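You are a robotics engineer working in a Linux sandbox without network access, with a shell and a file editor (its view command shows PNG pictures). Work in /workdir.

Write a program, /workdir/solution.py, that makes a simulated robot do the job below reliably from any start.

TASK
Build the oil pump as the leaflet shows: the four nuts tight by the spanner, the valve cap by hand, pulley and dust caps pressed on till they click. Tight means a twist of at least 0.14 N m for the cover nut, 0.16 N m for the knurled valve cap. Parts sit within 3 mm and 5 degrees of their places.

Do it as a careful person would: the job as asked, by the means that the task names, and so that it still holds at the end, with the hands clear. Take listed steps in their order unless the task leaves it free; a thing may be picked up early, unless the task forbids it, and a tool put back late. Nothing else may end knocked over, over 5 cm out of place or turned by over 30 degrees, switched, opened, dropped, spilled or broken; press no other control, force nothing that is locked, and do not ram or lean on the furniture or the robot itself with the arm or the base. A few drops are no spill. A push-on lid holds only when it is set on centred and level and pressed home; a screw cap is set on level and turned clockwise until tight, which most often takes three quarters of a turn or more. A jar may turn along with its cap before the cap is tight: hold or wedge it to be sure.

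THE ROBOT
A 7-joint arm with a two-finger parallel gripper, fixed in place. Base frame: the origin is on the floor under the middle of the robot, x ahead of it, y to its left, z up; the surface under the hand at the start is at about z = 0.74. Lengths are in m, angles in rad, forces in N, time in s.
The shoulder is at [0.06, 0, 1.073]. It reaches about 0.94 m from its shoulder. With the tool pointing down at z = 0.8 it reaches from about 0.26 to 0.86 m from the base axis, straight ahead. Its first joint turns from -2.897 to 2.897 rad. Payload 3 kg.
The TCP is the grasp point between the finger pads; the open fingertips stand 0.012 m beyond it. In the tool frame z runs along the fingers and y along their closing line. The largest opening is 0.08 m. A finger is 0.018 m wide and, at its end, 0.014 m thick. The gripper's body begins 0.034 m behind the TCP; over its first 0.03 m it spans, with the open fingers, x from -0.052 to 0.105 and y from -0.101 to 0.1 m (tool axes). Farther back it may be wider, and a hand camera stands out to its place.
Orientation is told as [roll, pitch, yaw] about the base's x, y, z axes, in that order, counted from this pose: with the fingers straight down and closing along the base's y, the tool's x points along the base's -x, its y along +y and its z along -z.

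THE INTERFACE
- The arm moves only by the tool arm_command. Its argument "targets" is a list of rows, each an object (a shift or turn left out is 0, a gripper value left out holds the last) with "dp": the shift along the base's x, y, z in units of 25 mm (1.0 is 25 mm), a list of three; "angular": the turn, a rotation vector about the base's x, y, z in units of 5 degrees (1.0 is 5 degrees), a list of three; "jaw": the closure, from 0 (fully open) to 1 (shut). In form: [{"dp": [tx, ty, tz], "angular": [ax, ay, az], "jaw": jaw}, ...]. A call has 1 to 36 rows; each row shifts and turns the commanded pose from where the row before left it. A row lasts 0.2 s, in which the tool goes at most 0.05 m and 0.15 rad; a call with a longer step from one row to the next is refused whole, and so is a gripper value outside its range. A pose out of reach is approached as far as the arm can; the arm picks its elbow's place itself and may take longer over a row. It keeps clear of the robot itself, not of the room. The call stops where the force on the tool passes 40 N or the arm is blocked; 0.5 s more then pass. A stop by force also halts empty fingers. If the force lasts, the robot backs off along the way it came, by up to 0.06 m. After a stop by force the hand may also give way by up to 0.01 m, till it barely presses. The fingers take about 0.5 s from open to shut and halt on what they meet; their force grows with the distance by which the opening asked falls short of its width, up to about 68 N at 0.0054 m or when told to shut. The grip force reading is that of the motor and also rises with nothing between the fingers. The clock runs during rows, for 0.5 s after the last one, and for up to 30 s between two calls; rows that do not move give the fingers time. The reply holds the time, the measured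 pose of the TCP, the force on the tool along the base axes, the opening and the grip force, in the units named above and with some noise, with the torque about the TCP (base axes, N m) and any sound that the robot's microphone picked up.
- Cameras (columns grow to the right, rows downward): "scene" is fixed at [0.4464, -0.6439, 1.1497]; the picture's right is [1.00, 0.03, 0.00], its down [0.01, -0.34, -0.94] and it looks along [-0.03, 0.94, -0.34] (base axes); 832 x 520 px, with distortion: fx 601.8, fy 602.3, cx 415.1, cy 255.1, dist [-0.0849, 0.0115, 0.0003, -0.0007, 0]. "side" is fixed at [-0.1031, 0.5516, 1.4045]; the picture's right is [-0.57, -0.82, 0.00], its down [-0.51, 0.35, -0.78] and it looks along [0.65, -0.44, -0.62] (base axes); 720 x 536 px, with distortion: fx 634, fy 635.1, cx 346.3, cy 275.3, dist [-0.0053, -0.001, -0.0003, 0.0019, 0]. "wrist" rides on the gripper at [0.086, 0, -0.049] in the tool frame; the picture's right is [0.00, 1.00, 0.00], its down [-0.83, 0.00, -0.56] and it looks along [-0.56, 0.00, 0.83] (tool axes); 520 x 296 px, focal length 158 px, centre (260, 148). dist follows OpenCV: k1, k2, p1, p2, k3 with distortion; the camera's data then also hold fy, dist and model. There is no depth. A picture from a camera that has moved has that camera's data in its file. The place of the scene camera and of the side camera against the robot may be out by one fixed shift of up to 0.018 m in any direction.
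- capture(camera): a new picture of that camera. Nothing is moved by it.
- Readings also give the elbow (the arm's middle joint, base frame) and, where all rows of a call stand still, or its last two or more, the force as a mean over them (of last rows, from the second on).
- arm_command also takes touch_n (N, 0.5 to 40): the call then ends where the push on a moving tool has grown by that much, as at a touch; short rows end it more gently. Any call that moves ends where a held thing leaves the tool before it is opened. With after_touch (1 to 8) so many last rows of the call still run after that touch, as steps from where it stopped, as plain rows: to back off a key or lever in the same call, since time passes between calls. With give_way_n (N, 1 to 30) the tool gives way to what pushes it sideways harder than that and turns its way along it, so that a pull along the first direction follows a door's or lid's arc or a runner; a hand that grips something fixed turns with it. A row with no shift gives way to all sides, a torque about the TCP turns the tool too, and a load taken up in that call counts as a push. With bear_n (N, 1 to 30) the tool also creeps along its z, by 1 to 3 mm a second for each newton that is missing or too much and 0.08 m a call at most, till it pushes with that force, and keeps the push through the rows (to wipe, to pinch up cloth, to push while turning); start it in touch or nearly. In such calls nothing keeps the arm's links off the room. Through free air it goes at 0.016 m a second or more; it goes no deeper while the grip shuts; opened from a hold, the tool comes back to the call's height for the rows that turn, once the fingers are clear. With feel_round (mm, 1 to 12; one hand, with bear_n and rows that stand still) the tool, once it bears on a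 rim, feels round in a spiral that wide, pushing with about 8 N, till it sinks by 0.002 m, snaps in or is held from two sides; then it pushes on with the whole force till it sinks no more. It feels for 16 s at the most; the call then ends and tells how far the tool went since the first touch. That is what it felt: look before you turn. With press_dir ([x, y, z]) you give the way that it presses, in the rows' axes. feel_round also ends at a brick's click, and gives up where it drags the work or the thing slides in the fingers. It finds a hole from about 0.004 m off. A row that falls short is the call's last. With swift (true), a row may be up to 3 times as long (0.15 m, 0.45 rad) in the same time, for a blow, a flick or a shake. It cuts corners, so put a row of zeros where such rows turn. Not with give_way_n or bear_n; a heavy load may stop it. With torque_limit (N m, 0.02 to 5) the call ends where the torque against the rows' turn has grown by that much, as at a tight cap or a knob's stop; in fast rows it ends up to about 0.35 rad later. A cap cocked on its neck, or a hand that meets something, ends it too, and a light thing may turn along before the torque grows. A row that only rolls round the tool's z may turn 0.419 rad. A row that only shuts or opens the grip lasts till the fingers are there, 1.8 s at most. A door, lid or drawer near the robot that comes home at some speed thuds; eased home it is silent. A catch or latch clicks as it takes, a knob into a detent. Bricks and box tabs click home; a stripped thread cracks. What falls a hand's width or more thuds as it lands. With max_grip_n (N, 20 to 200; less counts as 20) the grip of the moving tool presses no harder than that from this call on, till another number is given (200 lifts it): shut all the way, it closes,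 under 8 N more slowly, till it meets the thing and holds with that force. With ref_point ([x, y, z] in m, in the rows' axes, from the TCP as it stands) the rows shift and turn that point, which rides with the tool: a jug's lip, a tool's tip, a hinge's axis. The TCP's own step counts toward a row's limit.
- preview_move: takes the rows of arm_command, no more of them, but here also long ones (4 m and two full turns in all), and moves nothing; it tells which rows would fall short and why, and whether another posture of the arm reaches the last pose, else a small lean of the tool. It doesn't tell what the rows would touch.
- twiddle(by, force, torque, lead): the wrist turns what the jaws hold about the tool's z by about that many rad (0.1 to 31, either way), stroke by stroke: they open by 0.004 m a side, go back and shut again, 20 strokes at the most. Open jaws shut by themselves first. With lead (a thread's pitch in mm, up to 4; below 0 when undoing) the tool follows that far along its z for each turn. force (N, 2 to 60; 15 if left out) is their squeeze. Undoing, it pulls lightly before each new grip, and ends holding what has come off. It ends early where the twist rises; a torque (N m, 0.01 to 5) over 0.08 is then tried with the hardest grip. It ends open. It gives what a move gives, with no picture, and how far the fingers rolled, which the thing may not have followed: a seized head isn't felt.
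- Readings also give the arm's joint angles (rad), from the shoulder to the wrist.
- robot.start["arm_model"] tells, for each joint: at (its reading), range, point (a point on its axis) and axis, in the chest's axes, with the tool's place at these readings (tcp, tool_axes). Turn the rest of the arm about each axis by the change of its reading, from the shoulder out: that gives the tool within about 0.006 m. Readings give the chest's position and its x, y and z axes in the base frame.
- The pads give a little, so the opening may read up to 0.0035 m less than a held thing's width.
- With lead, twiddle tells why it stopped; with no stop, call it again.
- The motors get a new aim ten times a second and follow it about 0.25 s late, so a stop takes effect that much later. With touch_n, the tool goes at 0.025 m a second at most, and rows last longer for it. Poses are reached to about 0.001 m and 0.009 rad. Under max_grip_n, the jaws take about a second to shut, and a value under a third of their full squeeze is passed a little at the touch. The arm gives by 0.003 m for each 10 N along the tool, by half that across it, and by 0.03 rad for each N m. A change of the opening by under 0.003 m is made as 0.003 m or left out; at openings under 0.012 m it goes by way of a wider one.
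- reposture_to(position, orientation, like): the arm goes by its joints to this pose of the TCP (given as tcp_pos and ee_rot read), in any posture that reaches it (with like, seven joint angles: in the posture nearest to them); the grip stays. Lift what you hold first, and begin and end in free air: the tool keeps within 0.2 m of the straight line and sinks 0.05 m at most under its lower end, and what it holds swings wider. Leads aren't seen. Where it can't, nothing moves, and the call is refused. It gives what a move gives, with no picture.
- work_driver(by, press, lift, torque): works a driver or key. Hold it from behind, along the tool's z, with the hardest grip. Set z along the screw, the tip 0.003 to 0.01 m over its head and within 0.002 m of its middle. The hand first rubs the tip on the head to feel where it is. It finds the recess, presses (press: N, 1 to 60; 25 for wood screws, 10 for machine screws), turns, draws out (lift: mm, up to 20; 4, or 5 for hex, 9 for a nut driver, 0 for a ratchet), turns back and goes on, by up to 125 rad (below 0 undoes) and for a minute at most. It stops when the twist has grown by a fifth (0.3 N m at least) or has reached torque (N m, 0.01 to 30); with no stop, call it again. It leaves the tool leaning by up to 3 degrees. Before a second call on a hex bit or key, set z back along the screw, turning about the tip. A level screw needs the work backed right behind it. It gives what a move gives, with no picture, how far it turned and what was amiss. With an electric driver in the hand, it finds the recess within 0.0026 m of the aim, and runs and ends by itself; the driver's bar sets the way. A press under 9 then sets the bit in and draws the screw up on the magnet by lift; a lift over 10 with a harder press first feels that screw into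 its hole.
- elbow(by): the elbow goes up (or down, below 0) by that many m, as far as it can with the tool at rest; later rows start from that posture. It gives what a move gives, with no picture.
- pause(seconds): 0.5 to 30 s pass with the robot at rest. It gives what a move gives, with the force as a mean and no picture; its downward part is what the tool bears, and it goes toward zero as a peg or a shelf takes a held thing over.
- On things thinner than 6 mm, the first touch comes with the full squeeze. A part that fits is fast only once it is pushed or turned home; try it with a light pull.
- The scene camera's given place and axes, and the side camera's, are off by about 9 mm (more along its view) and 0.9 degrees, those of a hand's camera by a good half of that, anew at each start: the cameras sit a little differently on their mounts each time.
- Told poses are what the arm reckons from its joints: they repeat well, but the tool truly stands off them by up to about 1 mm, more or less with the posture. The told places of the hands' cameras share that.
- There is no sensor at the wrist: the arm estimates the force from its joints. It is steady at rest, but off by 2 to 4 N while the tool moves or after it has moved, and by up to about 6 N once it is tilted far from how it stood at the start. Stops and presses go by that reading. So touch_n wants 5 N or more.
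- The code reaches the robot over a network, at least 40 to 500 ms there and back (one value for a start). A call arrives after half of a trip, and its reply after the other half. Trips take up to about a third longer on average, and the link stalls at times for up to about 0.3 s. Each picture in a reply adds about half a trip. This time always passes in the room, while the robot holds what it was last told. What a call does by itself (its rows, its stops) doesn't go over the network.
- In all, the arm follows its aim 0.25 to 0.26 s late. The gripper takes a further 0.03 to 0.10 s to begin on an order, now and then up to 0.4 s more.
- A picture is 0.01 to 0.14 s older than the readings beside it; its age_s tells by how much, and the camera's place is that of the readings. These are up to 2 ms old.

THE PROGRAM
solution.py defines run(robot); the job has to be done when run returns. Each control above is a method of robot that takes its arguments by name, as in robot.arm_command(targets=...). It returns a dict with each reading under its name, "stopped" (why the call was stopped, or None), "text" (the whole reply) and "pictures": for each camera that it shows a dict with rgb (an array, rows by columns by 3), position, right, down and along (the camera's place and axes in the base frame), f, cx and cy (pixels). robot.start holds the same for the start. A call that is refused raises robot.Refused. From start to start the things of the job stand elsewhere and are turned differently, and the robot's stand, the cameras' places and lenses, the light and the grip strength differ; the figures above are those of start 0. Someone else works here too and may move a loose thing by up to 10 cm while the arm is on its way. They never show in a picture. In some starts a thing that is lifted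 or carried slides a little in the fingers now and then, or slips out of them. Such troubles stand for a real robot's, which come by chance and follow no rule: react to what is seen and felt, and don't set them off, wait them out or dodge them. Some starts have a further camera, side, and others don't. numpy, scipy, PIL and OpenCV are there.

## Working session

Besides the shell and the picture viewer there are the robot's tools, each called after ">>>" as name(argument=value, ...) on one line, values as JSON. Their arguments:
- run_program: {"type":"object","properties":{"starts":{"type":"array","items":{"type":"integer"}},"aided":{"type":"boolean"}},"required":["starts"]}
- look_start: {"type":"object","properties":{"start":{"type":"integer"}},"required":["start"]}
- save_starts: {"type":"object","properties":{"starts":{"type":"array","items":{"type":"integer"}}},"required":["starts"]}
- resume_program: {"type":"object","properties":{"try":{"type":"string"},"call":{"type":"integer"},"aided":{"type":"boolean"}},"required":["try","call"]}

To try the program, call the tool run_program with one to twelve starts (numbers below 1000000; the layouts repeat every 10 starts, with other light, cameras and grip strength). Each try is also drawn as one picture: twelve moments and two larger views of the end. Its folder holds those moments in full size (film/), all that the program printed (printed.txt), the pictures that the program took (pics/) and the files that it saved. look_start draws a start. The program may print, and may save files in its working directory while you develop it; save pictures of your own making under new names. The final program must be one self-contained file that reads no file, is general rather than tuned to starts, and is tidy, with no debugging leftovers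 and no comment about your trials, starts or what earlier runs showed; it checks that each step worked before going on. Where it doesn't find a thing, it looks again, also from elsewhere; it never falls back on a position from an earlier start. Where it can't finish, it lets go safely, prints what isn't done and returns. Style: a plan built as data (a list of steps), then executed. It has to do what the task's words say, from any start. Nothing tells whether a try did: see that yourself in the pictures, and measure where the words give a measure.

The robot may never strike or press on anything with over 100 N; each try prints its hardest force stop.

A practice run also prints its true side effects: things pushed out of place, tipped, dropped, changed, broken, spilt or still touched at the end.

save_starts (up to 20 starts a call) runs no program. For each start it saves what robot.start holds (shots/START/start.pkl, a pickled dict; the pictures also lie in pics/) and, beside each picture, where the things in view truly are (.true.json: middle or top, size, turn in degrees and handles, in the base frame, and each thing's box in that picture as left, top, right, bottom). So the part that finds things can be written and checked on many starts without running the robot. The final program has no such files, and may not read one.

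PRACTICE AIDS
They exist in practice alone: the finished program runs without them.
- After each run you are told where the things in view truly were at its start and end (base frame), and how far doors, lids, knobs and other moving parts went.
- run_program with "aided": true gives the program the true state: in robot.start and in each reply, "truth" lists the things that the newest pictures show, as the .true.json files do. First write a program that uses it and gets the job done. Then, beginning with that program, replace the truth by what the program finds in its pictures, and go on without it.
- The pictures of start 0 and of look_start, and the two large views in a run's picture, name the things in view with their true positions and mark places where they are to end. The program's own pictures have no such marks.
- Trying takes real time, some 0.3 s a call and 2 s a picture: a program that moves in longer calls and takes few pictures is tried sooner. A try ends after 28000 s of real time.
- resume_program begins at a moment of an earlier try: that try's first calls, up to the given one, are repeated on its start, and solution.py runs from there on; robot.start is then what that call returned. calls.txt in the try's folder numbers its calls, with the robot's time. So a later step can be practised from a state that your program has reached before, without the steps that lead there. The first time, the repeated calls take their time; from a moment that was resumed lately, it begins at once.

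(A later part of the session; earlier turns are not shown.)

```bash
cd /workdir && cat src/a_geometry.py src/b_shapes.py
```

```text
"""Builds the oil pump with the wrist camera as the only eye.

Lengths are in mm and angles in rad. Poses are 4 x 4 matrices in the base frame. The hand frame
sits at the TCP with z up the fingers, y along their closing line and the camera on its -x side.
The pump frame sits on the bench under the gear bores, +x toward the valve, the ports at -y.
"""
from dataclasses import dataclass, field, replace
from itertools import product

import cv2
import numpy as np
from scipy.ndimage import maximum_filter1d
from scipy.spatial.transform import Rotation

BENCH = 740.0
SHOULDER = np.array([60.0, 0.0, 1073.0])
rad = np.radians


class Trouble(Exception):
    """A step did not come out as it should."""


# ---------------------------------------------------------------- poses

def frame(x=0.0, y=0.0, z=0.0, yaw=0.0):
    c, s = np.cos(yaw), np.sin(yaw)
    return np.array([[c, -s, 0, x], [s, c, 0, y], [0, 0, 1, z], [0, 0, 0, 1.0]])


def turned(x=0.0, y=0.0, z=0.0):
    pose = np.eye(4)
    pose[:3, :3] = Rotation.from_rotvec([x, y, z]).as_matrix()
    return pose


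def inverse(pose):
    out = np.eye(4)
    out[:3, :3] = pose[:3, :3].T
    out[:3, 3] = -pose[:3, 3] @ pose[:3, :3]
    return out


def carry(pose, points):
    return np.asarray(points, float) @ pose[:3, :3].T + pose[:3, 3]


def wrap(angle, period=2 * np.pi):
    return (angle + period / 2) % period - period / 2


def yaw_of(pose):
    return np.arctan2(pose[1, 0] - pose[0, 1], pose[0, 0] + pose[1, 1])


def tilt_of(pose):
    return np.arccos(np.clip(pose[2, 2], -1, 1))


def turn_between(a, b):
    return Rotation.from_matrix(b[:3, :3] @ a[:3, :3].T).as_rotvec()


def apart(a, b):
    """Level distance between two poses."""
    return np.hypot(*(a[:2, 3] - b[:2, 3]))


def at_height(pose, z):
    return frame(z=z - pose[2, 3]) @ pose


# ---------------------------------------------------------------- what the things look like

def span(a, b, spacing):
    return np.linspace(a, b, int(np.ceil(abs(b - a) / spacing)) + 1)


def grid(xs, ys, zs):
    return np.stack(np.meshgrid(xs, ys, zs), -1).reshape(-1, 3)


def thinned(points, most):
    return points[::1 + len(points) // most]


def ring(r, z, x=0.0, y=0.0, arc=(0, 360)):
    """Points on a level circle, each with its tangent."""
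    angle = rad(arc[1] - arc[0])
    n = int(np.clip(angle * r / 2.2, 2 * angle, 5 * angle))
    a = rad(arc[0]) + (np.arange(n) + 0.5) * angle / n
    return np.c_[x + r * np.cos(a), y + r * np.sin(a), np.full(n, z), -np.sin(a), np.cos(a), 0 * a]


def line(a, b, z, spacing=5.0):
    a, b = np.array(a, float), np.array(b, float)
    length = np.linalg.norm(b - a)
    n = max(1, round(length / spacing))
    points = a + (b - a) * (np.arange(n)[:, None] + 0.5) / n
    return np.c_[points, np.full(n, z), np.tile(np.r_[(b - a) / length, 0], (n, 1))]


def rectangle(hx, hy, corner, z, x=0.0, y=0.0, spacing=5.0):
    ax, ay = hx - corner, hy - corner
    return np.vstack([line((x - ax, y + s * hy), (x + ax, y + s * hy), z, spacing) for s in (-1, 1)]
                     + [line((x + s * hx, y - ay), (x + s * hx, y + ay), z, spacing) for s in (-1, 1)])


def moved(pose, edges):
    return np.c_[carry(pose, edges[:, :3]), edges[:, 3:] @ pose[:3, :3].T]


def around(edges, count):
    return np.vstack([moved(frame(yaw=k * 2 * np.pi / count), edges) for k in range(count)])


def box(x, y, z0, z1, hx, hy, corner=0.0):
    return x, y, z0, z1, hx, hy, corner


def rod(r, z0, z1, x=0.0, y=0.0):
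    return box(x, y, z0, z1, r, r, r)


def box_gap(points, x, y, z0, z1, hx, hy, corner):
    """How far points are from a box, below zero inside. Heights are surer, so they count threefold."""
    dx, dy = abs(points[..., 0] - x) - (hx - corner), abs(points[..., 1] - y) - (hy - corner)
    level = np.hypot(np.maximum(dx, 0), np.maximum(dy, 0)) + np.minimum(np.maximum(dx, dy), 0) - corner
    return np.maximum(level, 3 * np.maximum(z0 - points[..., 2], points[..., 2] - z1))


@dataclass(eq=False)
class Shape:
    """A kind of thing, standing upright on its origin."""
    name: str
    solids: list                # upright boxes with rounded corners
    edges: list                 # edges that show in a picture
    paint: list                 # (colour, points that have it)
    period: float = 0.0         # the turn after which it looks the same; 0 if it is round
    usual: float = 0.85         # how well its edges and colours match in a plain view
    perch: float = 0.0          # its height over a board where it has a hole or rests there
    holes: list = ()
    even: bool = False          # whether it is the same upside down
    mouth: float = 0.0          # the radius of its hollow, if it is a cap
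    prone: float = 90.0         # its tilt in degrees when it has fallen over
    faces: tuple = (1,)         # also -1 if, face down, it is its own mirror image

    def __post_init__(self):
        self.edges = np.vstack(self.edges + [ring(self.mouth, 0)] * bool(self.mouth))
        x, y, _, top, hx, hy, corner = np.array(self.solids, float).T
        self.height = top.max()
        self.radius = (np.hypot(abs(x) + hx - corner, abs(y) + hy - corner) + corner).max()
        self.flat = self.radius > 30
        self.rims, self.skin = self.girths(999), self.girths(3)
        self.corners = grid(*np.c_[self.rims.min(0), self.rims.max(0)])
        inside = grid(*[span(a + 1, b - 1, 2.5) for a, b in np.clip(self.corners[[0, -1]].T, -100, 100)])
        self.core = thinned(np.random.default_rng(0).permutation(inside[self.gap(inside) < -0.9]), 80)
        self.flank = np.vstack([ring(hx - 1.5, z) for _, _, z0, z1, hx, _, _ in self.solids
                                for z in span(z0 + 3, z1 - 3, 12)] + [ring(self.mouth / 2, 0)] * 2 * bool(self.mouth))

    def girths(self, spacing):
        """Points round its solids, at levels that far apart at the most."""
        return np.vstack([(ring(r, z, x, y) if r == hx else rectangle(hx, hy, 0, z, x, y))[:, :3]
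                          for x, y, z0, z1, hx, hy, r in self.solids for z in span(z0, z1, spacing)])

    def gap(self, points):
        nearest = np.min([box_gap(points, *solid) for solid in self.solids], 0)
        return np.max([nearest] + [-box_gap(points, *hole) for hole in self.holes], 0)

    def resting(self, turn):
        """Its pose when so turned, with its middle over the origin and its lowest point at height 0."""
        pose = turn @ frame(z=-self.height / 2)
        return frame(z=-carry(pose, self.rims)[:, 2].min()) @ pose

    def outline(self, eye):
        """The edges, with the sides and feet of the round middle parts as they show from an eye."""
        edges, distance = [self.edges], np.hypot(*eye[:2])
        for x, y, z0, z1, hx, _, r in self.solids:
            if x == y == 0 and r == hx and distance > r + 0.3 * abs(eye[2] - z1):
                z = span(z0 + 2, z1 - 2, 3)
                for a in np.arctan2(eye[1], eye[0]) + np.arccos(r / distance) * np.array([-1, 1]):
                    edges.append(np.c_[np.outer(z * 0 + r, [np.cos(a), np.sin(a)]), z, 0 * z, 0 * z, z * 0 + 1])
                edges.append(ring(r, z0 + 0.5))
        return np.vstack(edges)


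@dataclass(eq=False)
class Thing:
    shape: Shape
    pose: np.ndarray
    score: float = 0.0
    askew: bool = False         # whether it is anything but upright at a known height
    face: int = 1

    @property
    def middle(self):
        return carry(self.pose, [0, 0, self.shape.height / 2])

    @property
    def top(self):
        return carry(self.pose, self.shape.rims)[:, 2].max()

    def same(self, other):
        return self.shape is other.shape and np.linalg.norm(self.middle - other.middle) < 2

    def match(self, seen):
        self.pose, self.score, self.face = seen.pose, seen.score, seen.face

    def edges(self, eye):
        return moved(self.pose * [1, self.face, 1, 1], self.shape.outline(carry(inverse(self.pose), eye)))

    def paint(self):
        """Its colours and where they show. The ends of a lying thing mirror the bench, so its flank is taken."""
        lying = tilt_of(self.pose) > 0.6 and not self.shape.flat
        return [(colour, carry(self.pose, (self.shape.flank if lying else points)[:, :3])) for colour, points in self.shape.paint]

    def gap(self, points):
        return self.shape.gap(carry(inverse(self.pose), points).astype(np.float32))


def gaps(points, things, most=10.0):
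    """The gap from each point to the bench or the nearest of the things, up to a limit."""
    nearest = np.minimum(3 * (points[..., 2] - BENCH), most)
    x, y, z = np.moveaxis(points, -1, 0).copy()
    if not x.size:
        return nearest
    west, east, south, north = x.min(), x.max(), y.min(), y.max()
    for thing in things:
        (a, b), reach = thing.pose[:2, 3].tolist(), thing.shape.radius + thing.shape.height + most
        if west - reach < a < east + reach and south - reach < b < north + reach:
            corners = carry(thing.pose, thing.shape.corners)
            low, high = corners.min(0) - most, corners.max(0) + most
            close = (x > low[0]) & (x < high[0]) & (y > low[1]) & (y < high[1]) & (z < high[2])
            if close.any():
                nearest[close] = np.minimum(nearest[close], thing.gap(points[close]))
    return nearest


AREA = (15, -10, 410, 220)      # middle and half size of the bench's part that is searched, in the pump frame
PLATE_TOP, BOARD_TOP = 10, 14
PUMP_LEVELS = (22, 32, 40, 47, 53, 61, 74, 82, 104)
LEAFLET_LEAN = rad(25)
STUDS = [(42, 19), (-42, -19), (-42, 19), (42, -19)]
VALVE = (81.7, 0)
PORTS = [(22, -50.2), (-22, -50.2)]


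def flange(z):
    return ([rectangle(54, 29, 9, z)] + [ring(4.7, z, x, y) for x, y in STUDS]
            + [ring(4.4, z, x) for x in (-42, 42)])


def pocket(z):
    return [ring(18.1, z, 15, arc=(-120, 120)), ring(18.1, z, -15, arc=(60, 300))]


def gear(name, top, end, **more):
    tooth = [line((13, s * 2), (17.4, s * 0.9), 32.7, 2.2) for s in (-1, 1)]
    tooth += [ring(12, 32.7, arc=(0, 30)), ring(17.6, 32.7, arc=(-15, 15))]
    return Shape(name, [rod(6, 0, top), rod(17, 13, 32.5)], [around(np.vstack(tooth), 12), ring(end, top - 1)],
                 [('grey', ring(9.5, 33)), ('grey', ring(2, top))], rad(30), 0.42, -10, **more)


def board(name, hx, hy):
    return Shape(name, [box(0, 0, 0, 14, hx, hy, 4)], [rectangle(hx, hy, 8, 14, spacing=12)],
                 [('wood', rectangle(hx - 7, hy - 7, 0, 14, spacing=40))], np.pi)


PUMP = Shape(
    'pump',
    [box(14, -10, 0, 10, 100, 62, 6), box(0, 0, 10, 40, 54, 29, 8), box(0, -45, 10, 22, 37.8, 17),
     box(62, 0, 10, 32, 12, 10), rod(14, 10, 44, *VALVE), rod(9.5, 44, 53, *VALVE)]
    + [rod(4, 40, 83, *p) for p in STUDS] + [rod(9.5, 22, 29, *p) for p in PORTS] + [rod(6, 29, 38, *p) for p in PORTS]
    + [rod(7.5, 10, 16, x, y) for x in (-74, 102) for y in (-60, 40)],
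    [rectangle(100, 62, 8, 10, 14, -10, 8), rectangle(54, 29.1, 9, 40), ring(6.65, 53, *VALVE), ring(9.4, 53, *VALVE),
     line((-37, -61.8), (37, -61.8), 22)] + [line((x, -61), (x, -33), 22) for x in (-37.8, 37.8)]
    + [ring(9.1, 40, x) for x in (-15, 15)] + [ring(4.05, 40, x) for x in (-42, 42)]
    + [ring(3.75, 38, *p) for p in PORTS] + [ring(2.95, 83, *p) for p in STUDS],
    [('blue', rectangle(7, 9, 0, 22, 0, -48)), ('grey', rectangle(30, 19, 0, 40, spacing=15))], 2 * np.pi, 0.75,
    holes=[rod(6.7, 20, 99, *VALVE), rod(9.2, 22, 99, -15), rod(9.2, 22, 99, 15)])
WIDE_BOARD = board('wide board', 115, 160)
NARROW_BOARD = board('narrow board', 100, 160)
LEAFLET = Shape('leaflet', [box(0, 40, 0, 300, 600, 40)], [line((-200, 0), (200, 0), 0, 12)],
                [('paper', line((-200, 6), (200, 6), 0, 40))], 2 * np.pi)
BUSH = Shape('bush', [rod(9, 0, 18)], [ring(9, 16.9), ring(6.5, 17.3)], [('bronze', ring(7.7, 18))], even=True)
DOWEL = Shape('dowel', [rod(4, 0, 42)], [ring(3.9, 41)], [('grey', ring(1.5, 42))], usual=0.73, perch=-10, even=True)
CHAMBER = Shape('chamber', [box(0, 0, 0, 20, 54, 29, 8)], flange(20) + pocket(20) + [rectangle(54.2, 29.2, 9, 0.3)],
                [('grey', rectangle(30, 24, 22, 20))], np.pi, holes=[box(0, 0, -9, 99, 32, 12, 12)])
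LONG_GEAR = gear('long gear', 78, 5, prone=104.5)
SHORT_GEAR = gear('short gear', 46, 6, even=True)
GASKET = Shape('gasket', [box(0, 0, 0, 2, 54, 29, 8)], flange(1.7) + pocket(1.7),
               [('copper', rectangle(30, 24, 22, 2))], np.pi, perch=12, holes=CHAMBER.holes)
COVER = Shape('cover', [box(0, 0, 0, 12, 54, 29, 8), rod(14, 12, 21, -15), rod(11.7, 12, 17.5, 15)],
              flange(12) + [rectangle(54.2, 29.2, 9, 0.3), ring(14, 21, -15), ring(11.3, 21, -15), ring(11.7, 16, 15)],
              [('blue', np.vstack([rectangle(30, 24, 22, 12), rectangle(53, 28, 9, 6, spacing=12)]))], 2 * np.pi)
NUT = Shape('nut', [rod(7.2, 0, 11)], [around(line((6.5, -3), (6.5, 3), 10.6, 2), 6), ring(4, 11)],
            [('grey', ring(5.4, 11))], rad(60), 0.72, even=True)
PISTON = Shape('piston', [rod(6, 0, 16)], [ring(5.9, 14.7)], [('grey', ring(3, 16))], usual=0.74, even=True)
SPRING = Shape('spring', [rod(6, 0, 23)], [ring(5.8, 22), ring(3.5, 22.7)], [('green', ring(4.7, 23))],
               usual=0.72, even=True)
VALVE_CAP = Shape('valve cap', [rod(13.4, 0, 17)], [ring(12.2, 17), ring(13.2, 13.5)], [('brass', ring(8, 17))],
                  usual=0.68, mouth=9.8)
SEAL = Shape('seal', [rod(11, 0, 10)], [ring(11, 9.2), ring(6.4, 9.5)], [('black', ring(8.7, 10))],
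             usual=0.7, even=True)
PULLEY = Shape('pulley', [rod(22, 0, 16)], [ring(22, 15.6), ring(5.1, 16)], [('grey', ring(14, 16))])
DUST_CAP = Shape('dust cap', [rod(9, 0, 14.5)], [ring(9, 13.8)], [('red', ring(5, 14.5))], usual=0.9, mouth=6.2)

# The spanner's origin is under the middle of its shank, its open jaw at +x.
JAWS = {face: frame(62.85, 2.45 * face, 4, rad(15) * face) for face in (1, -1)}
SPANNER = Shape(
    'spanner', [box(-14, 0, 2, 6, 66, 6.5), rod(10.3, 0, 8.7, -88), rod(14.9, 1.5, 6.5, 61.3, 2)],
    [ring(7.24, 8.7, -88), ring(10.24, 8.7, -88, arc=(45, 315)),
     ring(14.85, 6.5, 61.3, 1.98, (55, 140)), ring(14.85, 6.5, 61.3, 1.98, (-135, -25))]
    + [line((-74, s * 5.9), (44, s * 7.1), 5) for s in (-1, 1)]
    + [moved(JAWS[1], line((-3, s * 6.8), (9, s * 6.8), 2.5, 2)) for s in (-1, 1)],
    [('grey', line((-70, 0), (50, 0), 6, 10))], 2 * np.pi, perch=10, faces=(1, -1))
```

```bash
cd /workdir && cat src/c_eye.py src/d_arm.py
```

```text
# ---------------------------------------------------------------- seeing

MOUNT = frame(-86, 0, 49) @ turned(y=-np.arcsin(0.5623)) @ frame(yaw=np.pi / 2) @ turned(x=np.pi)

# Each colour as the logs of red/green, blue/green and green, and the spread of each.
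COLOURS = {
    'grey': ((0.0, 0.0, 0.0), (0.2, 0.22, 9)),
    'paper': ((0.0, 0.0, 1.0), (0.25, 0.25, 0.6)),
    'black': ((0.0, -0.05, -3.0), (0.4, 0.4, 0.7)),
    'wood': ((0.55, -0.8, 0.0), (0.2, 0.3, 9)),
    'blue': ((-1.7, 1.2, 0.0), (1.0, 0.5, 9)),
    'copper': ((1.2, -1.1, 0.0), (0.35, 0.5, 9)),
    'bronze': ((0.78, -1.15, 0.0), (0.35, 0.5, 9)),
    'brass': ((0.45, -1.7, 0.0), (0.25, 0.55, 9)),
    'red': ((2.7, -0.25, 0.0), (0.9, 0.5, 9)),
    'green': ((-1.4, -0.95, 0.0), (0.5, 0.35, 9)),
}
OPPONENT = np.array([[0.2, 0.2, 0.2], [1, -1, 0], [0, -1, 1]], np.float32)


def likeness(colour, rgb):
    """How much linear RGB values look like a colour, from 0 to 1."""
    mean, spread = np.array(COLOURS[colour], np.float32)
    logs = np.log(np.maximum(rgb, 0) + 0.01) @ np.array([[1, 0, 0], [-1, -1, 1], [0, 1, 0]], np.float32)
    return 1 / (1 + ((((logs - mean) / spread) ** 2).sum(-1) / 2) ** 2)


def edge_field(rgb):
    """Edge direction as a complex number of twice its angle, near 1 in size at any clear edge."""
    image = cv2.transform(rgb, OPPONENT)
    gx, gy = cv2.Sobel(image, -1, 1, 0, scale=1 / 8), cv2.Sobel(image, -1, 0, 1, scale=1 / 8)
    add = np.ones((1, 3), np.float32)
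    xx, yy, xy = (cv2.transform(product, add) for product in (gx * gx, gy * gy, gx * gy))
    floor = (0.03 * cv2.blur(rgb[..., 1], (5, 5)) + 0.004) ** 2
    return (yy - xx - 2j * xy) / (xx + yy + floor)


def finger_blocks(width):
    """Corners of convex blocks that make up the two fingers."""
    outlines = [[(0, -12), (14.5, -12), (14.5, 5.5), (0, 5.5)], [(8, 5.5), (15.5, 5.5), (26, 21), (17, 21)],
                [(11, 21), (26, 21), (26, 34), (11, 34)]]
    return [np.array([(x, side * (width / 2 + y), z) for x in (-9, 9) for y, z in outline])
            for side in (-1, 1) for outline in outlines]


def in_line(eye, points, things):
    """Which points have none of the things between them and the eye."""
    ray = eye - points
    ray /= np.linalg.norm(ray, axis=1, keepdims=True)
    marks = points[:, None] + ray[:, None] * np.r_[2.5:12:1.5, 12:90:3][:, None]
    return (gaps(marks, things, 0.0) > -0.4).all(1)


@dataclass(eq=False)
class Eye:
    """The wrist camera: its place on the hand and its response to a grey thing."""
    mount: np.ndarray = field(default_factory=MOUNT.copy)
    white: np.ndarray = field(default_factory=lambda: np.ones(3, np.float32))


class View:
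    """One picture, with the hand's pose and the known things at the time."""

    def __init__(self, eye, picture, hand, width, things=()):
        self.eye, self.hand, self.width, self.things = eye, hand, width, things
        self.lens = np.array([[picture['f'], 0, picture['cx'] - 0.5], [0, picture['f'], picture['cy'] - 0.5], [0, 0, 1]])
        self.picture = picture['rgb']
        self.change = np.ones(self.picture.shape[:2], np.float32)   # 0 where an earlier view showed the same
        self.develop()

    def develop(self):
        self.rgb = (self.picture.astype(np.float32) / 128) ** 2.2 / self.eye.white
        self.field = edge_field(self.rgb)
        self.clear = np.zeros(self.rgb.shape[:2], np.uint8)
        self.clear[3:-3, 3:-3] = 1
        body = np.array([(x, y, 34) for x in (-20, 20) for y in (-100, 100)])
        for block in finger_blocks(self.width) + [body]:
            hull = cv2.convexHull(self.project(carry(self.hand, block)).round().astype(np.int32))
            cv2.fillConvexPoly(self.clear, hull, 0)
            cv2.polylines(self.clear, [hull], True, 0, 4)

    @property
    def camera(self):
        return self.hand @ self.eye.mount

    def project(self, points):
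        p = carry(inverse(self.camera), points) @ self.lens.T
        return p[..., :2] / np.maximum(p[..., 2:], 1)

    def nearness(self, points, thing):
        """How much weight each point of a thing has in this view. The spanner's far end counts as much as its near one."""
        spots = np.broadcast_to(thing.middle, points.shape) if thing.shape is SPANNER else points
        return (100 / np.linalg.norm(spots - self.camera[:3, 3], axis=1)) ** 3

    def compare(self, earlier):
        """Notes what has changed since a view from the same place. Where known things came or went, that stays open."""
        here, there = (view.lens @ (inverse(view.camera) @ frame(z=BENCH + 15))[:3, [0, 1, 3]] for view in (self, earlier))
        before, clear = (cv2.warpPerspective(image, here @ np.linalg.inv(there), self.clear.shape[::-1])
                         for image in (earlier.rgb, earlier.clear))
        self.clear = self.clear & cv2.erode(clear, None)
        now, before = (np.log(cv2.GaussianBlur(image, (0, 0), 0.6) + 0.02) for image in (self.rgb, before))
        gain = now - before - np.median((now - before)[self.clear > 0], 0)
        light = gain.mean(-1)
        amount = np.maximum(2 * light, -0.7 * light) + 3.3 * np.linalg.norm(gain - light[..., None], axis=-1)
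        blur = cv2.morphologyEx(before, cv2.MORPH_GRADIENT, np.ones((3, 3))).max(-1)
        self.change = np.clip(1.6 * amount / (1 + 1.2 * blur) - 0.25, 0, 1)
        for thing in self.things + earlier.things:
            if not (any(map(thing.same, self.things)) and any(map(thing.same, earlier.things))):
                hull = cv2.convexHull(self.project(carry(thing.pose, thing.shape.rims)).round().astype(np.int32))
                self.change[cv2.dilate(cv2.fillConvexPoly(np.zeros_like(self.clear), hull, 1), None, iterations=2) > 0] = 0.6
        return self

    def sees(self, points, others=()):
        """Which points are in the picture and not behind the fingers or the given things."""
        rows, columns = self.clear.shape
        u, v = np.clip(self.project(points).round(), 0, [columns - 1, rows - 1]).astype(int).T
        return (self.clear[v, u] > 0) & in_line(self.camera[:3, 3], points, others)

    def edges(self, thing, others=()):
        """The thing's visible edge points, their pixels and the edges' directions in the picture."""
        edges = thing.edges(self.camera[:3, 3])
        edges = edges[self.sees(edges[:, :3], [thing, *others])]
        pixels = self.project(edges[:, :3])
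        along = self.project(edges[:, :3] + 0.1 * edges[:, 3:]) - pixels
        return edges[:, :3], pixels, along / (np.linalg.norm(along, axis=1, keepdims=True) + 1e-9)

    def shows(self, thing, others):
        """Whether a thing is near enough and open enough to be judged."""
        x, y, z = self.camera[:3, 3] - thing.middle
        near = np.linalg.norm([x, y, z]) < 230 and np.hypot(x, y) < 1.4 * z
        return near and self.sees(carry(thing.pose, thing.shape.edges[:, :3]), others).mean() > 0.6

    def nearest_edge(self, pixels, along, reach):
        """How far across the strongest nearby edge lies from each pixel, and how much to trust it."""
        steps = np.arange(-reach - 1, reach + 1.01, 0.5)
        across = along[:, ::-1] * [-1, 1]
        profile = sum(sample(self.rgb, (pixels + k * along)[:, None] + across[:, None] * steps[:, None])
                      for k in (-0.7, 0, 0.7)) @ OPPONENT.T / 3
        slope = np.linalg.norm(profile[:, 2:] - profile[:, :-2], axis=-1)
        left, middle, right, steps = slope[:, :-2], slope[:, 1:-1], slope[:, 2:], steps[2:-2]
        peak = np.where((middle > left) & (middle >= right), middle * np.exp(-0.5 * (steps / reach) ** 2), 0)
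        best = np.arange(len(pixels)), peak.argmax(1)
        left, middle, right = left[best], middle[best], right[best]
        offset = steps[best[1]] + 0.25 * (left - right) / np.minimum(left - 2 * middle + right, -1e-9)
        contrast = middle / (profile[..., 0].mean(1) + 0.05)
        return np.where(peak[best] > 0, offset, 0), np.where(peak[best] > 0, np.clip(contrast * 6 - 0.2, 0, 1), 0)


def sample(image, pixels):
    pixels = pixels.astype(np.float32)
    return cv2.remap(image, pixels[..., 0], pixels[..., 1], cv2.INTER_CUBIC, borderMode=cv2.BORDER_REPLICATE)


def fit(views, thing, leeway, others=(), reaches=(3, 2, 1.5), axes=np.eye(4), mount_leeway=None):
    """Moves a thing, and the camera's mount if it has leeway, till its edges lie on those in the views.

    A leeway holds the likely error of the three shifts and the three turns.
    """
    spread = np.r_[leeway, np.zeros(6) if mount_leeway is None else mount_leeway]
    eye, total = views[0].eye, np.zeros(12)
    for reach in reaches:
        rows, misses, trusts = [], [], []
        for view in views:
            points, pixels, along = view.edges(thing, others)
            if not len(points):
                continue
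            miss, trust = view.nearest_edge(pixels, along, reach)
            across, p = along[:, ::-1] * [-1, 1], carry(inverse(view.camera), points)
            slope = np.c_[across, -(across * p[:, :2]).sum(1) / p[:, 2]] * view.lens[0, 0] / p[:, 2:]
            push = slope @ view.camera[:3, :3].T
            lever = np.cross(points - thing.pose[:3, 3], push)
            rows.append(np.c_[push @ axes[:3, :3], lever @ axes[:3, :3], -slope, -np.cross(p, slope)] * spread)
            misses.append(miss)
            trusts.append(trust)
        if not rows:
            break
        rows, misses, trusts = np.vstack(rows), np.concatenate(misses), np.concatenate(trusts)
        step = np.zeros(12)
        for _ in range(6):
            weight = trusts / (1 + ((misses - rows @ step) / (0.3 * reach)) ** 2) / 0.7 ** 2
            step = np.linalg.solve(rows.T @ (rows * weight[:, None]) + np.eye(12), rows.T @ (weight * misses) - total)
        total += step
        step *= spread
        place = thing.pose[:3, 3] + axes[:3, :3] @ step[:3]
        thing.pose = turned(*axes[:3, :3] @ step[3:6]) @ thing.pose
        thing.pose[:3, 3] = place
        eye.mount = eye.mount @ frame(*step[6:9]) @ turned(*step[9:])
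    thing.score = judge(views, thing, others)
    return thing


def best_fit(views, guesses, leeway, others=(), **options):
    """The best of the fits from the most promising guesses."""
    guesses = sorted(guesses, key=lambda thing: -judge(views, thing, others))[:6]
    return max((fit(views, thing, leeway, others, (4, 3, 2, 1.5), **options) for thing in guesses),
               key=lambda thing: thing.score)


def judge(views, thing, others=()):
    """How well the views bear out a thing by its edges and its colours, about 1 if it is there."""
    agreement, seen = 0.0, 0.0
    paint = np.zeros((len(thing.shape.paint), 2))
    for view in views:
        points, pixels, along = view.edges(thing, others)
        u, v = pixels.round().astype(int).T
        weight = view.nearness(points, thing)
        agreement += weight @ (view.field[v, u] * (along[:, 0] - 1j * along[:, 1]) ** 2).real
        seen += weight.sum()
        for tally, (colour, points) in zip(paint, thing.paint()):
            points = points[view.sees(points, [thing, *others])]
            u, v = view.project(points).round().astype(int).T
            weight = view.nearness(points, thing)
            tally += weight @ likeness(colour, view.rgb[v, u]), weight.sum()
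    if not seen:
        return 0.0
    colours = np.prod((paint[:, 0] + 1e-3) / (paint[:, 1] + 2e-3))
    return max(agreement / seen, 0) * np.sqrt(colours) / thing.shape.usual


def evidence(views, thing, others):
    """A fitted thing's score, weighted by how much of it shows."""
    return thing.score * np.sqrt(sum(len(view.edges(thing, others)[0]) for view in views))


def novelty(views, thing, others=()):
    """The share of a thing that lies where the views have changed."""
    points, shares = carry(thing.pose, thing.shape.core), [[0.0] * 10]
    for view in views:
        u, v = view.project(points[view.sees(points, others)]).round().astype(int).T
        shares.append(view.change[v, u])
    return np.concatenate(shares).mean()


def balance(views, pump):
    """Takes the pump's bare top for grey."""
    samples = []
    for view in views:
        points = carry(pump.pose, pump.shape.paint[1][1][:, :3])
        u, v = view.project(points[view.sees(points, [pump])]).round().astype(int).T
        samples.append(view.rgb[v, u] * view.eye.white)
    samples = np.vstack(samples)
    samples = samples[samples.max(1) <= max(3.5, np.percentile(samples.max(1), 20))]
    grey = np.median(samples / samples[:, 1:2], 0) * np.median(samples[:, 1])
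    views[0].eye.white = (grey / 0.6).astype(np.float32)
    for view in views:
        view.develop()


class Map:
    """A patch of the bench seen from straight above, at any height, merged from several views."""

    def __init__(self, views, centre, half_x, half_y, step, margin=130):
        self.views, self.step, self.layers = views, step, {}
        self.pad = int(margin / step)
        self.size = np.array([2 * int(half / step) + 1 for half in (half_x, half_y)])
        self.corner = frame(*centre[:2, 3], 0, yaw_of(centre)) @ frame(*-(self.size // 2) * step)

    def layer(self, z):
        """Edge directions and colours as they would be if everything lay at height z."""
        z = 2 * round(z / 2)
        if z not in self.layers:
            columns, rows = self.size + 2 * self.pad
            edges, rgb = np.zeros((rows, columns), np.complex64), np.zeros((rows, columns, 3), np.float32)
            changes, total = np.full((2, rows, columns), 1e-3, np.float32)
            origin = self.corner @ frame(-self.pad * self.step, -self.pad * self.step, z)
            for view in self.views:
                eye = carry(inverse(origin), view.camera[:3, 3]) / self.step
                low = np.maximum(eye[:2] - 1.4 * eye[2], 0).astype(int)
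                high = np.minimum(eye[:2] + 1.4 * eye[2], [columns, rows]).astype(int)
                if (high - low).min() < 8:
                    continue
                plane = inverse(view.camera) @ origin @ frame(*low * self.step)
                warp = view.lens @ (plane[:3, [0, 1, 3]] * [self.step, self.step, 1])
                image, clear, change = (cv2.warpPerspective(source, warp, tuple((high - low).tolist()),
                                                            flags=cv2.INTER_LINEAR | cv2.WARP_INVERSE_MAP)
                                        for source in (view.rgb, view.clear, view.change))
                patch = np.s_[low[1]:high[1], low[0]:high[0]]
                y, x = np.ogrid[patch]
                slant = ((x - eye[0]) ** 2 + (y - eye[1]) ** 2) / eye[2] ** 2
                weight = (clear * np.maximum(1 - slant / 1.96, 0) ** 2).astype(np.float32)
                edges[patch] += weight * edge_field(image)
                rgb[patch] += weight[..., None] * image
                changes[patch] += weight * change
                total[patch] += weight
            self.layers[z] = {'edges': edges / total, 'rgb': rgb / total[..., None], 'change': changes / total}
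        return self.layers[z]

    def shifted(self, name, x, y, z):
        layer = self.layer(z)
        if name not in layer:
            layer[name] = likeness(name, layer['rgb'])
        i, j = self.pad + round(y / self.step), self.pad + round(x / self.step)
        return layer[name][i:i + self.size[1], j:j + self.size[0]]

    def search(self, shape, poses, count):
        """The best places for a shape, held in any of the given poses about each point of the map."""
        best, choice = np.zeros(self.size[::-1], np.float32), np.zeros(self.size[::-1], int)
        for k, pose in enumerate(poses):
            edges, paint = from_above(Thing(shape, pose))
            score = sum(self.shifted('edges', x, y, z) * complex(tx, -ty) ** 2 for x, y, z, tx, ty, _ in edges.tolist())
            score = np.maximum(score.real, 0) / len(edges)
            for colour, points in paint:
                score *= np.sqrt(sum(self.shifted(colour, *point) for point in points.tolist()) / len(points))
            core = carry(pose, shape.core[:12])
            score *= (sum(self.shifted('change', *point) for point in core.tolist()) / len(core)) ** 2
            choice[score > best] = k
            best = np.maximum(best, score)
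        found = []
        for _ in range(count):
            _, score, _, (j, i) = cv2.minMaxLoc(best)
            found.append(Thing(shape, self.corner @ frame(j * self.step, i * self.step) @ poses[choice[i, j]], score))
            cv2.circle(best, (j, i), int(min(shape.radius, 25) / self.step) + 1, 0, -1)
        return found


def from_above(thing):
    """Some of the edge points and painted points of a thing that show from straight above."""
    eye = thing.middle + [0, 0, 1000]
    edges, paint = thing.edges(eye), thing.paint()
    if tilt_of(thing.pose) > 0.6:
        edges = edges[in_line(eye, edges[:, :3], [thing])]
        paint = [(colour, points[in_line(eye, points, [thing])]) for colour, points in paint]
    return (thinned(edges, 40 if tilt_of(thing.pose) > 0.01 else 100),
            [(colour, thinned(points, 9)) for colour, points in paint])


def stances(shape, height, step, tilt=0.0):
    """Poses with a tilt at a height, turned so finely that no edge moves by much over a step."""
    def turns(period, radius):
        return np.linspace(0, period, int(np.ceil(period * min(radius, 70) / (2 * step))) or 1, endpoint=False)

    if shape.flat or not tilt:
        found = [frame(yaw=way) @ turned(y=tilt) @ frame(yaw=spin - way)
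                 for way in turns(2 * np.pi, 20 * tilt) for spin in turns(shape.period, shape.radius)]
    else:
        found = [frame(yaw=way) @ turned(y=tilt)
                 for way in turns(2 * np.pi, max(shape.radius, shape.height / 2) * np.sin(tilt))]
    return [frame(z=height) @ shape.resting(turn) for turn in found]


# ---------------------------------------------------------------- moving

UPPER_ARM, FOREARM = 326.6, 392.8
WRIST_OFFSET, WRIST_HEIGHT = 88, 207    # how far the wrist is beside the hand's axis and up it


def bearing(pose):
    return np.arctan2(pose[1, 3] - SHOULDER[1], pose[0, 3] - SHOULDER[0])


def wrist(pose):
    """How far the last joint stands from the middle of its range."""
    return wrap(yaw_of(pose) - bearing(pose) - np.pi / 4)


def stretch(pose):
    """Distance from the shoulder to the wrist, which is 719 with the arm straight."""
    x, y, z = carry(inverse(pose), SHOULDER)
    return np.hypot(np.hypot(x, y) - WRIST_OFFSET, z - WRIST_HEIGHT)


def bend(pose):
    """How far the wrist is bent with the elbow up."""
    (x, y, z), reach = carry(inverse(pose), SHOULDER), stretch(pose)
    corner = np.arccos(np.clip((FOREARM ** 2 + reach ** 2 - UPPER_ARM ** 2) / (2 * FOREARM * reach), -1, 1))
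    return np.arctan2(z - WRIST_HEIGHT, np.hypot(x, y) - WRIST_OFFSET) + corner + rad(12.1)


def wrist_place(pose):
    toward = carry(inverse(pose), SHOULDER)[:2]
    return carry(pose, [*WRIST_OFFSET * toward / np.linalg.norm(toward), WRIST_HEIGHT])


def within_reach(pose, nearest=310, longest=690):
    """The pose, drawn toward the robot or pushed from it as far as is needed."""
    out = np.array([np.cos(bearing(pose)), np.sin(bearing(pose)), 0])
    while stretch(pose) > longest:
        pose = frame(*-5 * out) @ pose
    while np.hypot(*pose[:2, 3]) < nearest or stretch(pose) < 232:
        pose = frame(*5 * out) @ pose
    return pose


def between(a, b, step, turn):
    """Evenly spaced poses from a to b that turn the way the wrist can."""
    spin = wrist(b) - wrist(a) + wrap(bearing(b) - bearing(a))
    lean_a, lean_b = (turn_between(np.eye(4), frame(yaw=-yaw_of(pose)) @ pose) for pose in (a, b))
    shift = b[:3, 3] - a[:3, 3]
    count = int(np.ceil(max(1, np.linalg.norm(shift) / step, np.hypot(spin, np.linalg.norm(lean_b - lean_a)) / turn)))
    return [frame(*a[:3, 3] + k * shift, yaw_of(a) + k * spin) @ turned(*lean_a + k * (lean_b - lean_a))
            for k in np.arange(1, count + 1) / count]


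def strain(pose):
    """How awkward a pose is for the arm: 0 if it is easy, infinite if it is out of reach."""
    turn, reach, tilt = abs(wrist(pose)), stretch(pose), tilt_of(pose)
    if turn > rad(155) or not 205 < reach < 712 or tilt > rad(66) or np.hypot(*pose[:2, 3]) < 270:
        return np.inf
    aside = abs(np.arcsin(pose[:2, 2] @ [-np.sin(bearing(pose)), np.cos(bearing(pose))])) * (reach < 300)
    return (2 * (turn / rad(155)) ** 6 + max(reach - 690, 0) / 8 + max(240 - reach, 0) / 4 + (tilt / rad(24)) ** 2
            + max(bend(pose) - rad(115), 0) / rad(1.5) + max(aside - rad(35), 0) / rad(3))


class Arm:
    """Sends poses as rows and keeps track of the pose that the robot aims at."""

    def __init__(self, robot):
        self.robot, self.sounds = robot, []
        self.least_width = -np.inf      # under this opening the fingers have lost their load
        self.note(robot.start)
        self.aim = self.pose.copy()

    def note(self, reply):
        self.reply = reply
        self.pose = frame(*np.multiply(reply['tcp_pos'], 1000))
        self.pose[:3, :3] = Rotation.from_euler('xyz', reply['ee_rot']).as_matrix()
        self.width = reply['gripper_width'] * 1000
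        self.force = np.array(reply.get('mean force', reply['contact_force']))
        self.torque = np.array(reply['torque'])
        self.stopped = reply.get('stopped') or next((key for key in reply if key.startswith('out of reach')), '')
        if reply.get('heard'):
            self.sounds.append(str(reply['heard']))

    @property
    def height(self):
        return self.pose[2, 3]

    def go(self, *goals, width=None, step=45.0, turn=0.14, rest=0, loaded=False, **options):
        """Sets the fingers, goes through the goals and tells whether it got there without a stop."""
        path = [self.aim] * (1 if width is None else 2)
        for goal in goals:
            path += between(path[-1], goal, step, turn)
        path += [path[-1]] * rest
        rows = [{'dp': ((b[:3, 3] - a[:3, 3]) / 25).tolist(), 'angular': (turn_between(a, b) / rad(5)).tolist()}
                for a, b in zip(path, path[1:])]
        if width is not None:
            rows[0]['jaw'] = float(1 - min(width, 80) / 80)
        for first in range(0, len(rows), 36):
            self.note(self.robot.arm_command(targets=rows[first:first + 36], **options))
            if self.stopped:
                break
        self.aim = path[-1].copy()
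        if self.stopped or 'bear_n' in options:
            self.aim = self.pose.copy()
        elif not loaded:
            self.trust_reading()
        if 'left the tool' in self.stopped and self.least_width > 0:
            self.least_width = np.inf
        if self.width < self.least_width:
            raise Trouble('the part has slipped out of the fingers')
        return not self.stopped

    def trust_reading(self):
        """The robot's own aim creeps under load, so ours is drawn toward the pose that it reads."""
        shift, turn = self.pose[:3, 3] - self.aim[:3, 3], turn_between(self.aim, self.pose)
        place = self.aim[:3, 3] + shift * max(0.3, 1 - 0.7 / (np.linalg.norm(shift) + 1e-9))
        self.aim = turned(*turn * max(0.3, 1 - 0.007 / (np.linalg.norm(turn) + 1e-9))) @ self.aim
        self.aim[:3, 3] = place

    def travel(self, *goals, **options):
        """Goes through free air, where nothing should stop the arm."""
        if not self.go(*goals, rest=1, **options):
            raise Trouble(f'the arm was stopped on its way: {self.stopped}')

    def settle(self, goal, tolerance=0.3):
        """Gets rid of the last error in free air; each small hop frees the joints from their friction."""
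        self.travel(goal, step=15)
        for _ in range(3):
            if apart(self.pose, goal) < tolerance and np.linalg.norm(turn_between(self.pose, goal)) < 0.007:
                return
            self.trust_reading()
            self.travel(frame(z=6) @ goal, goal)

    def rise(self, by, **options):
        return self.go(frame(z=by) @ self.aim, step=20, **options)

    def bear(self, force, rest=8, **options):
        self.go(rest=rest, bear_n=force, press_dir=[0, 0, -1], **options)
        self.aim[2, 3] -= 0.3 * max(self.force[2], 0)

    def straighten(self):
        """Unfolds an arm that is stuck or whose elbow has strayed, so that the joints have their whole range."""
        if 'out of reach' in self.stopped:
            self.go(frame(*np.multiply(15, [np.cos(bearing(self.aim)), np.sin(bearing(self.aim))])) @ self.aim)
        elif abs(self.reply['joint angles'][2]) < 0.5:
            return
        self.go(within_reach(at_height(self.aim, max(self.aim[2, 3], BENCH + 220)), 420))
        try:
            self.note(self.robot.reposture_to(
                position=(self.aim[:3, 3] / 1000).tolist(),
                orientation=Rotation.from_matrix(self.aim[:3, :3]).as_euler('xyz').tolist(),
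                like=[bearing(self.aim), 0.0, 0.0, 2.2, 0.0, 0.7, -wrist(self.aim) - np.pi / 4]))
        except self.robot.Refused:
            pass
```

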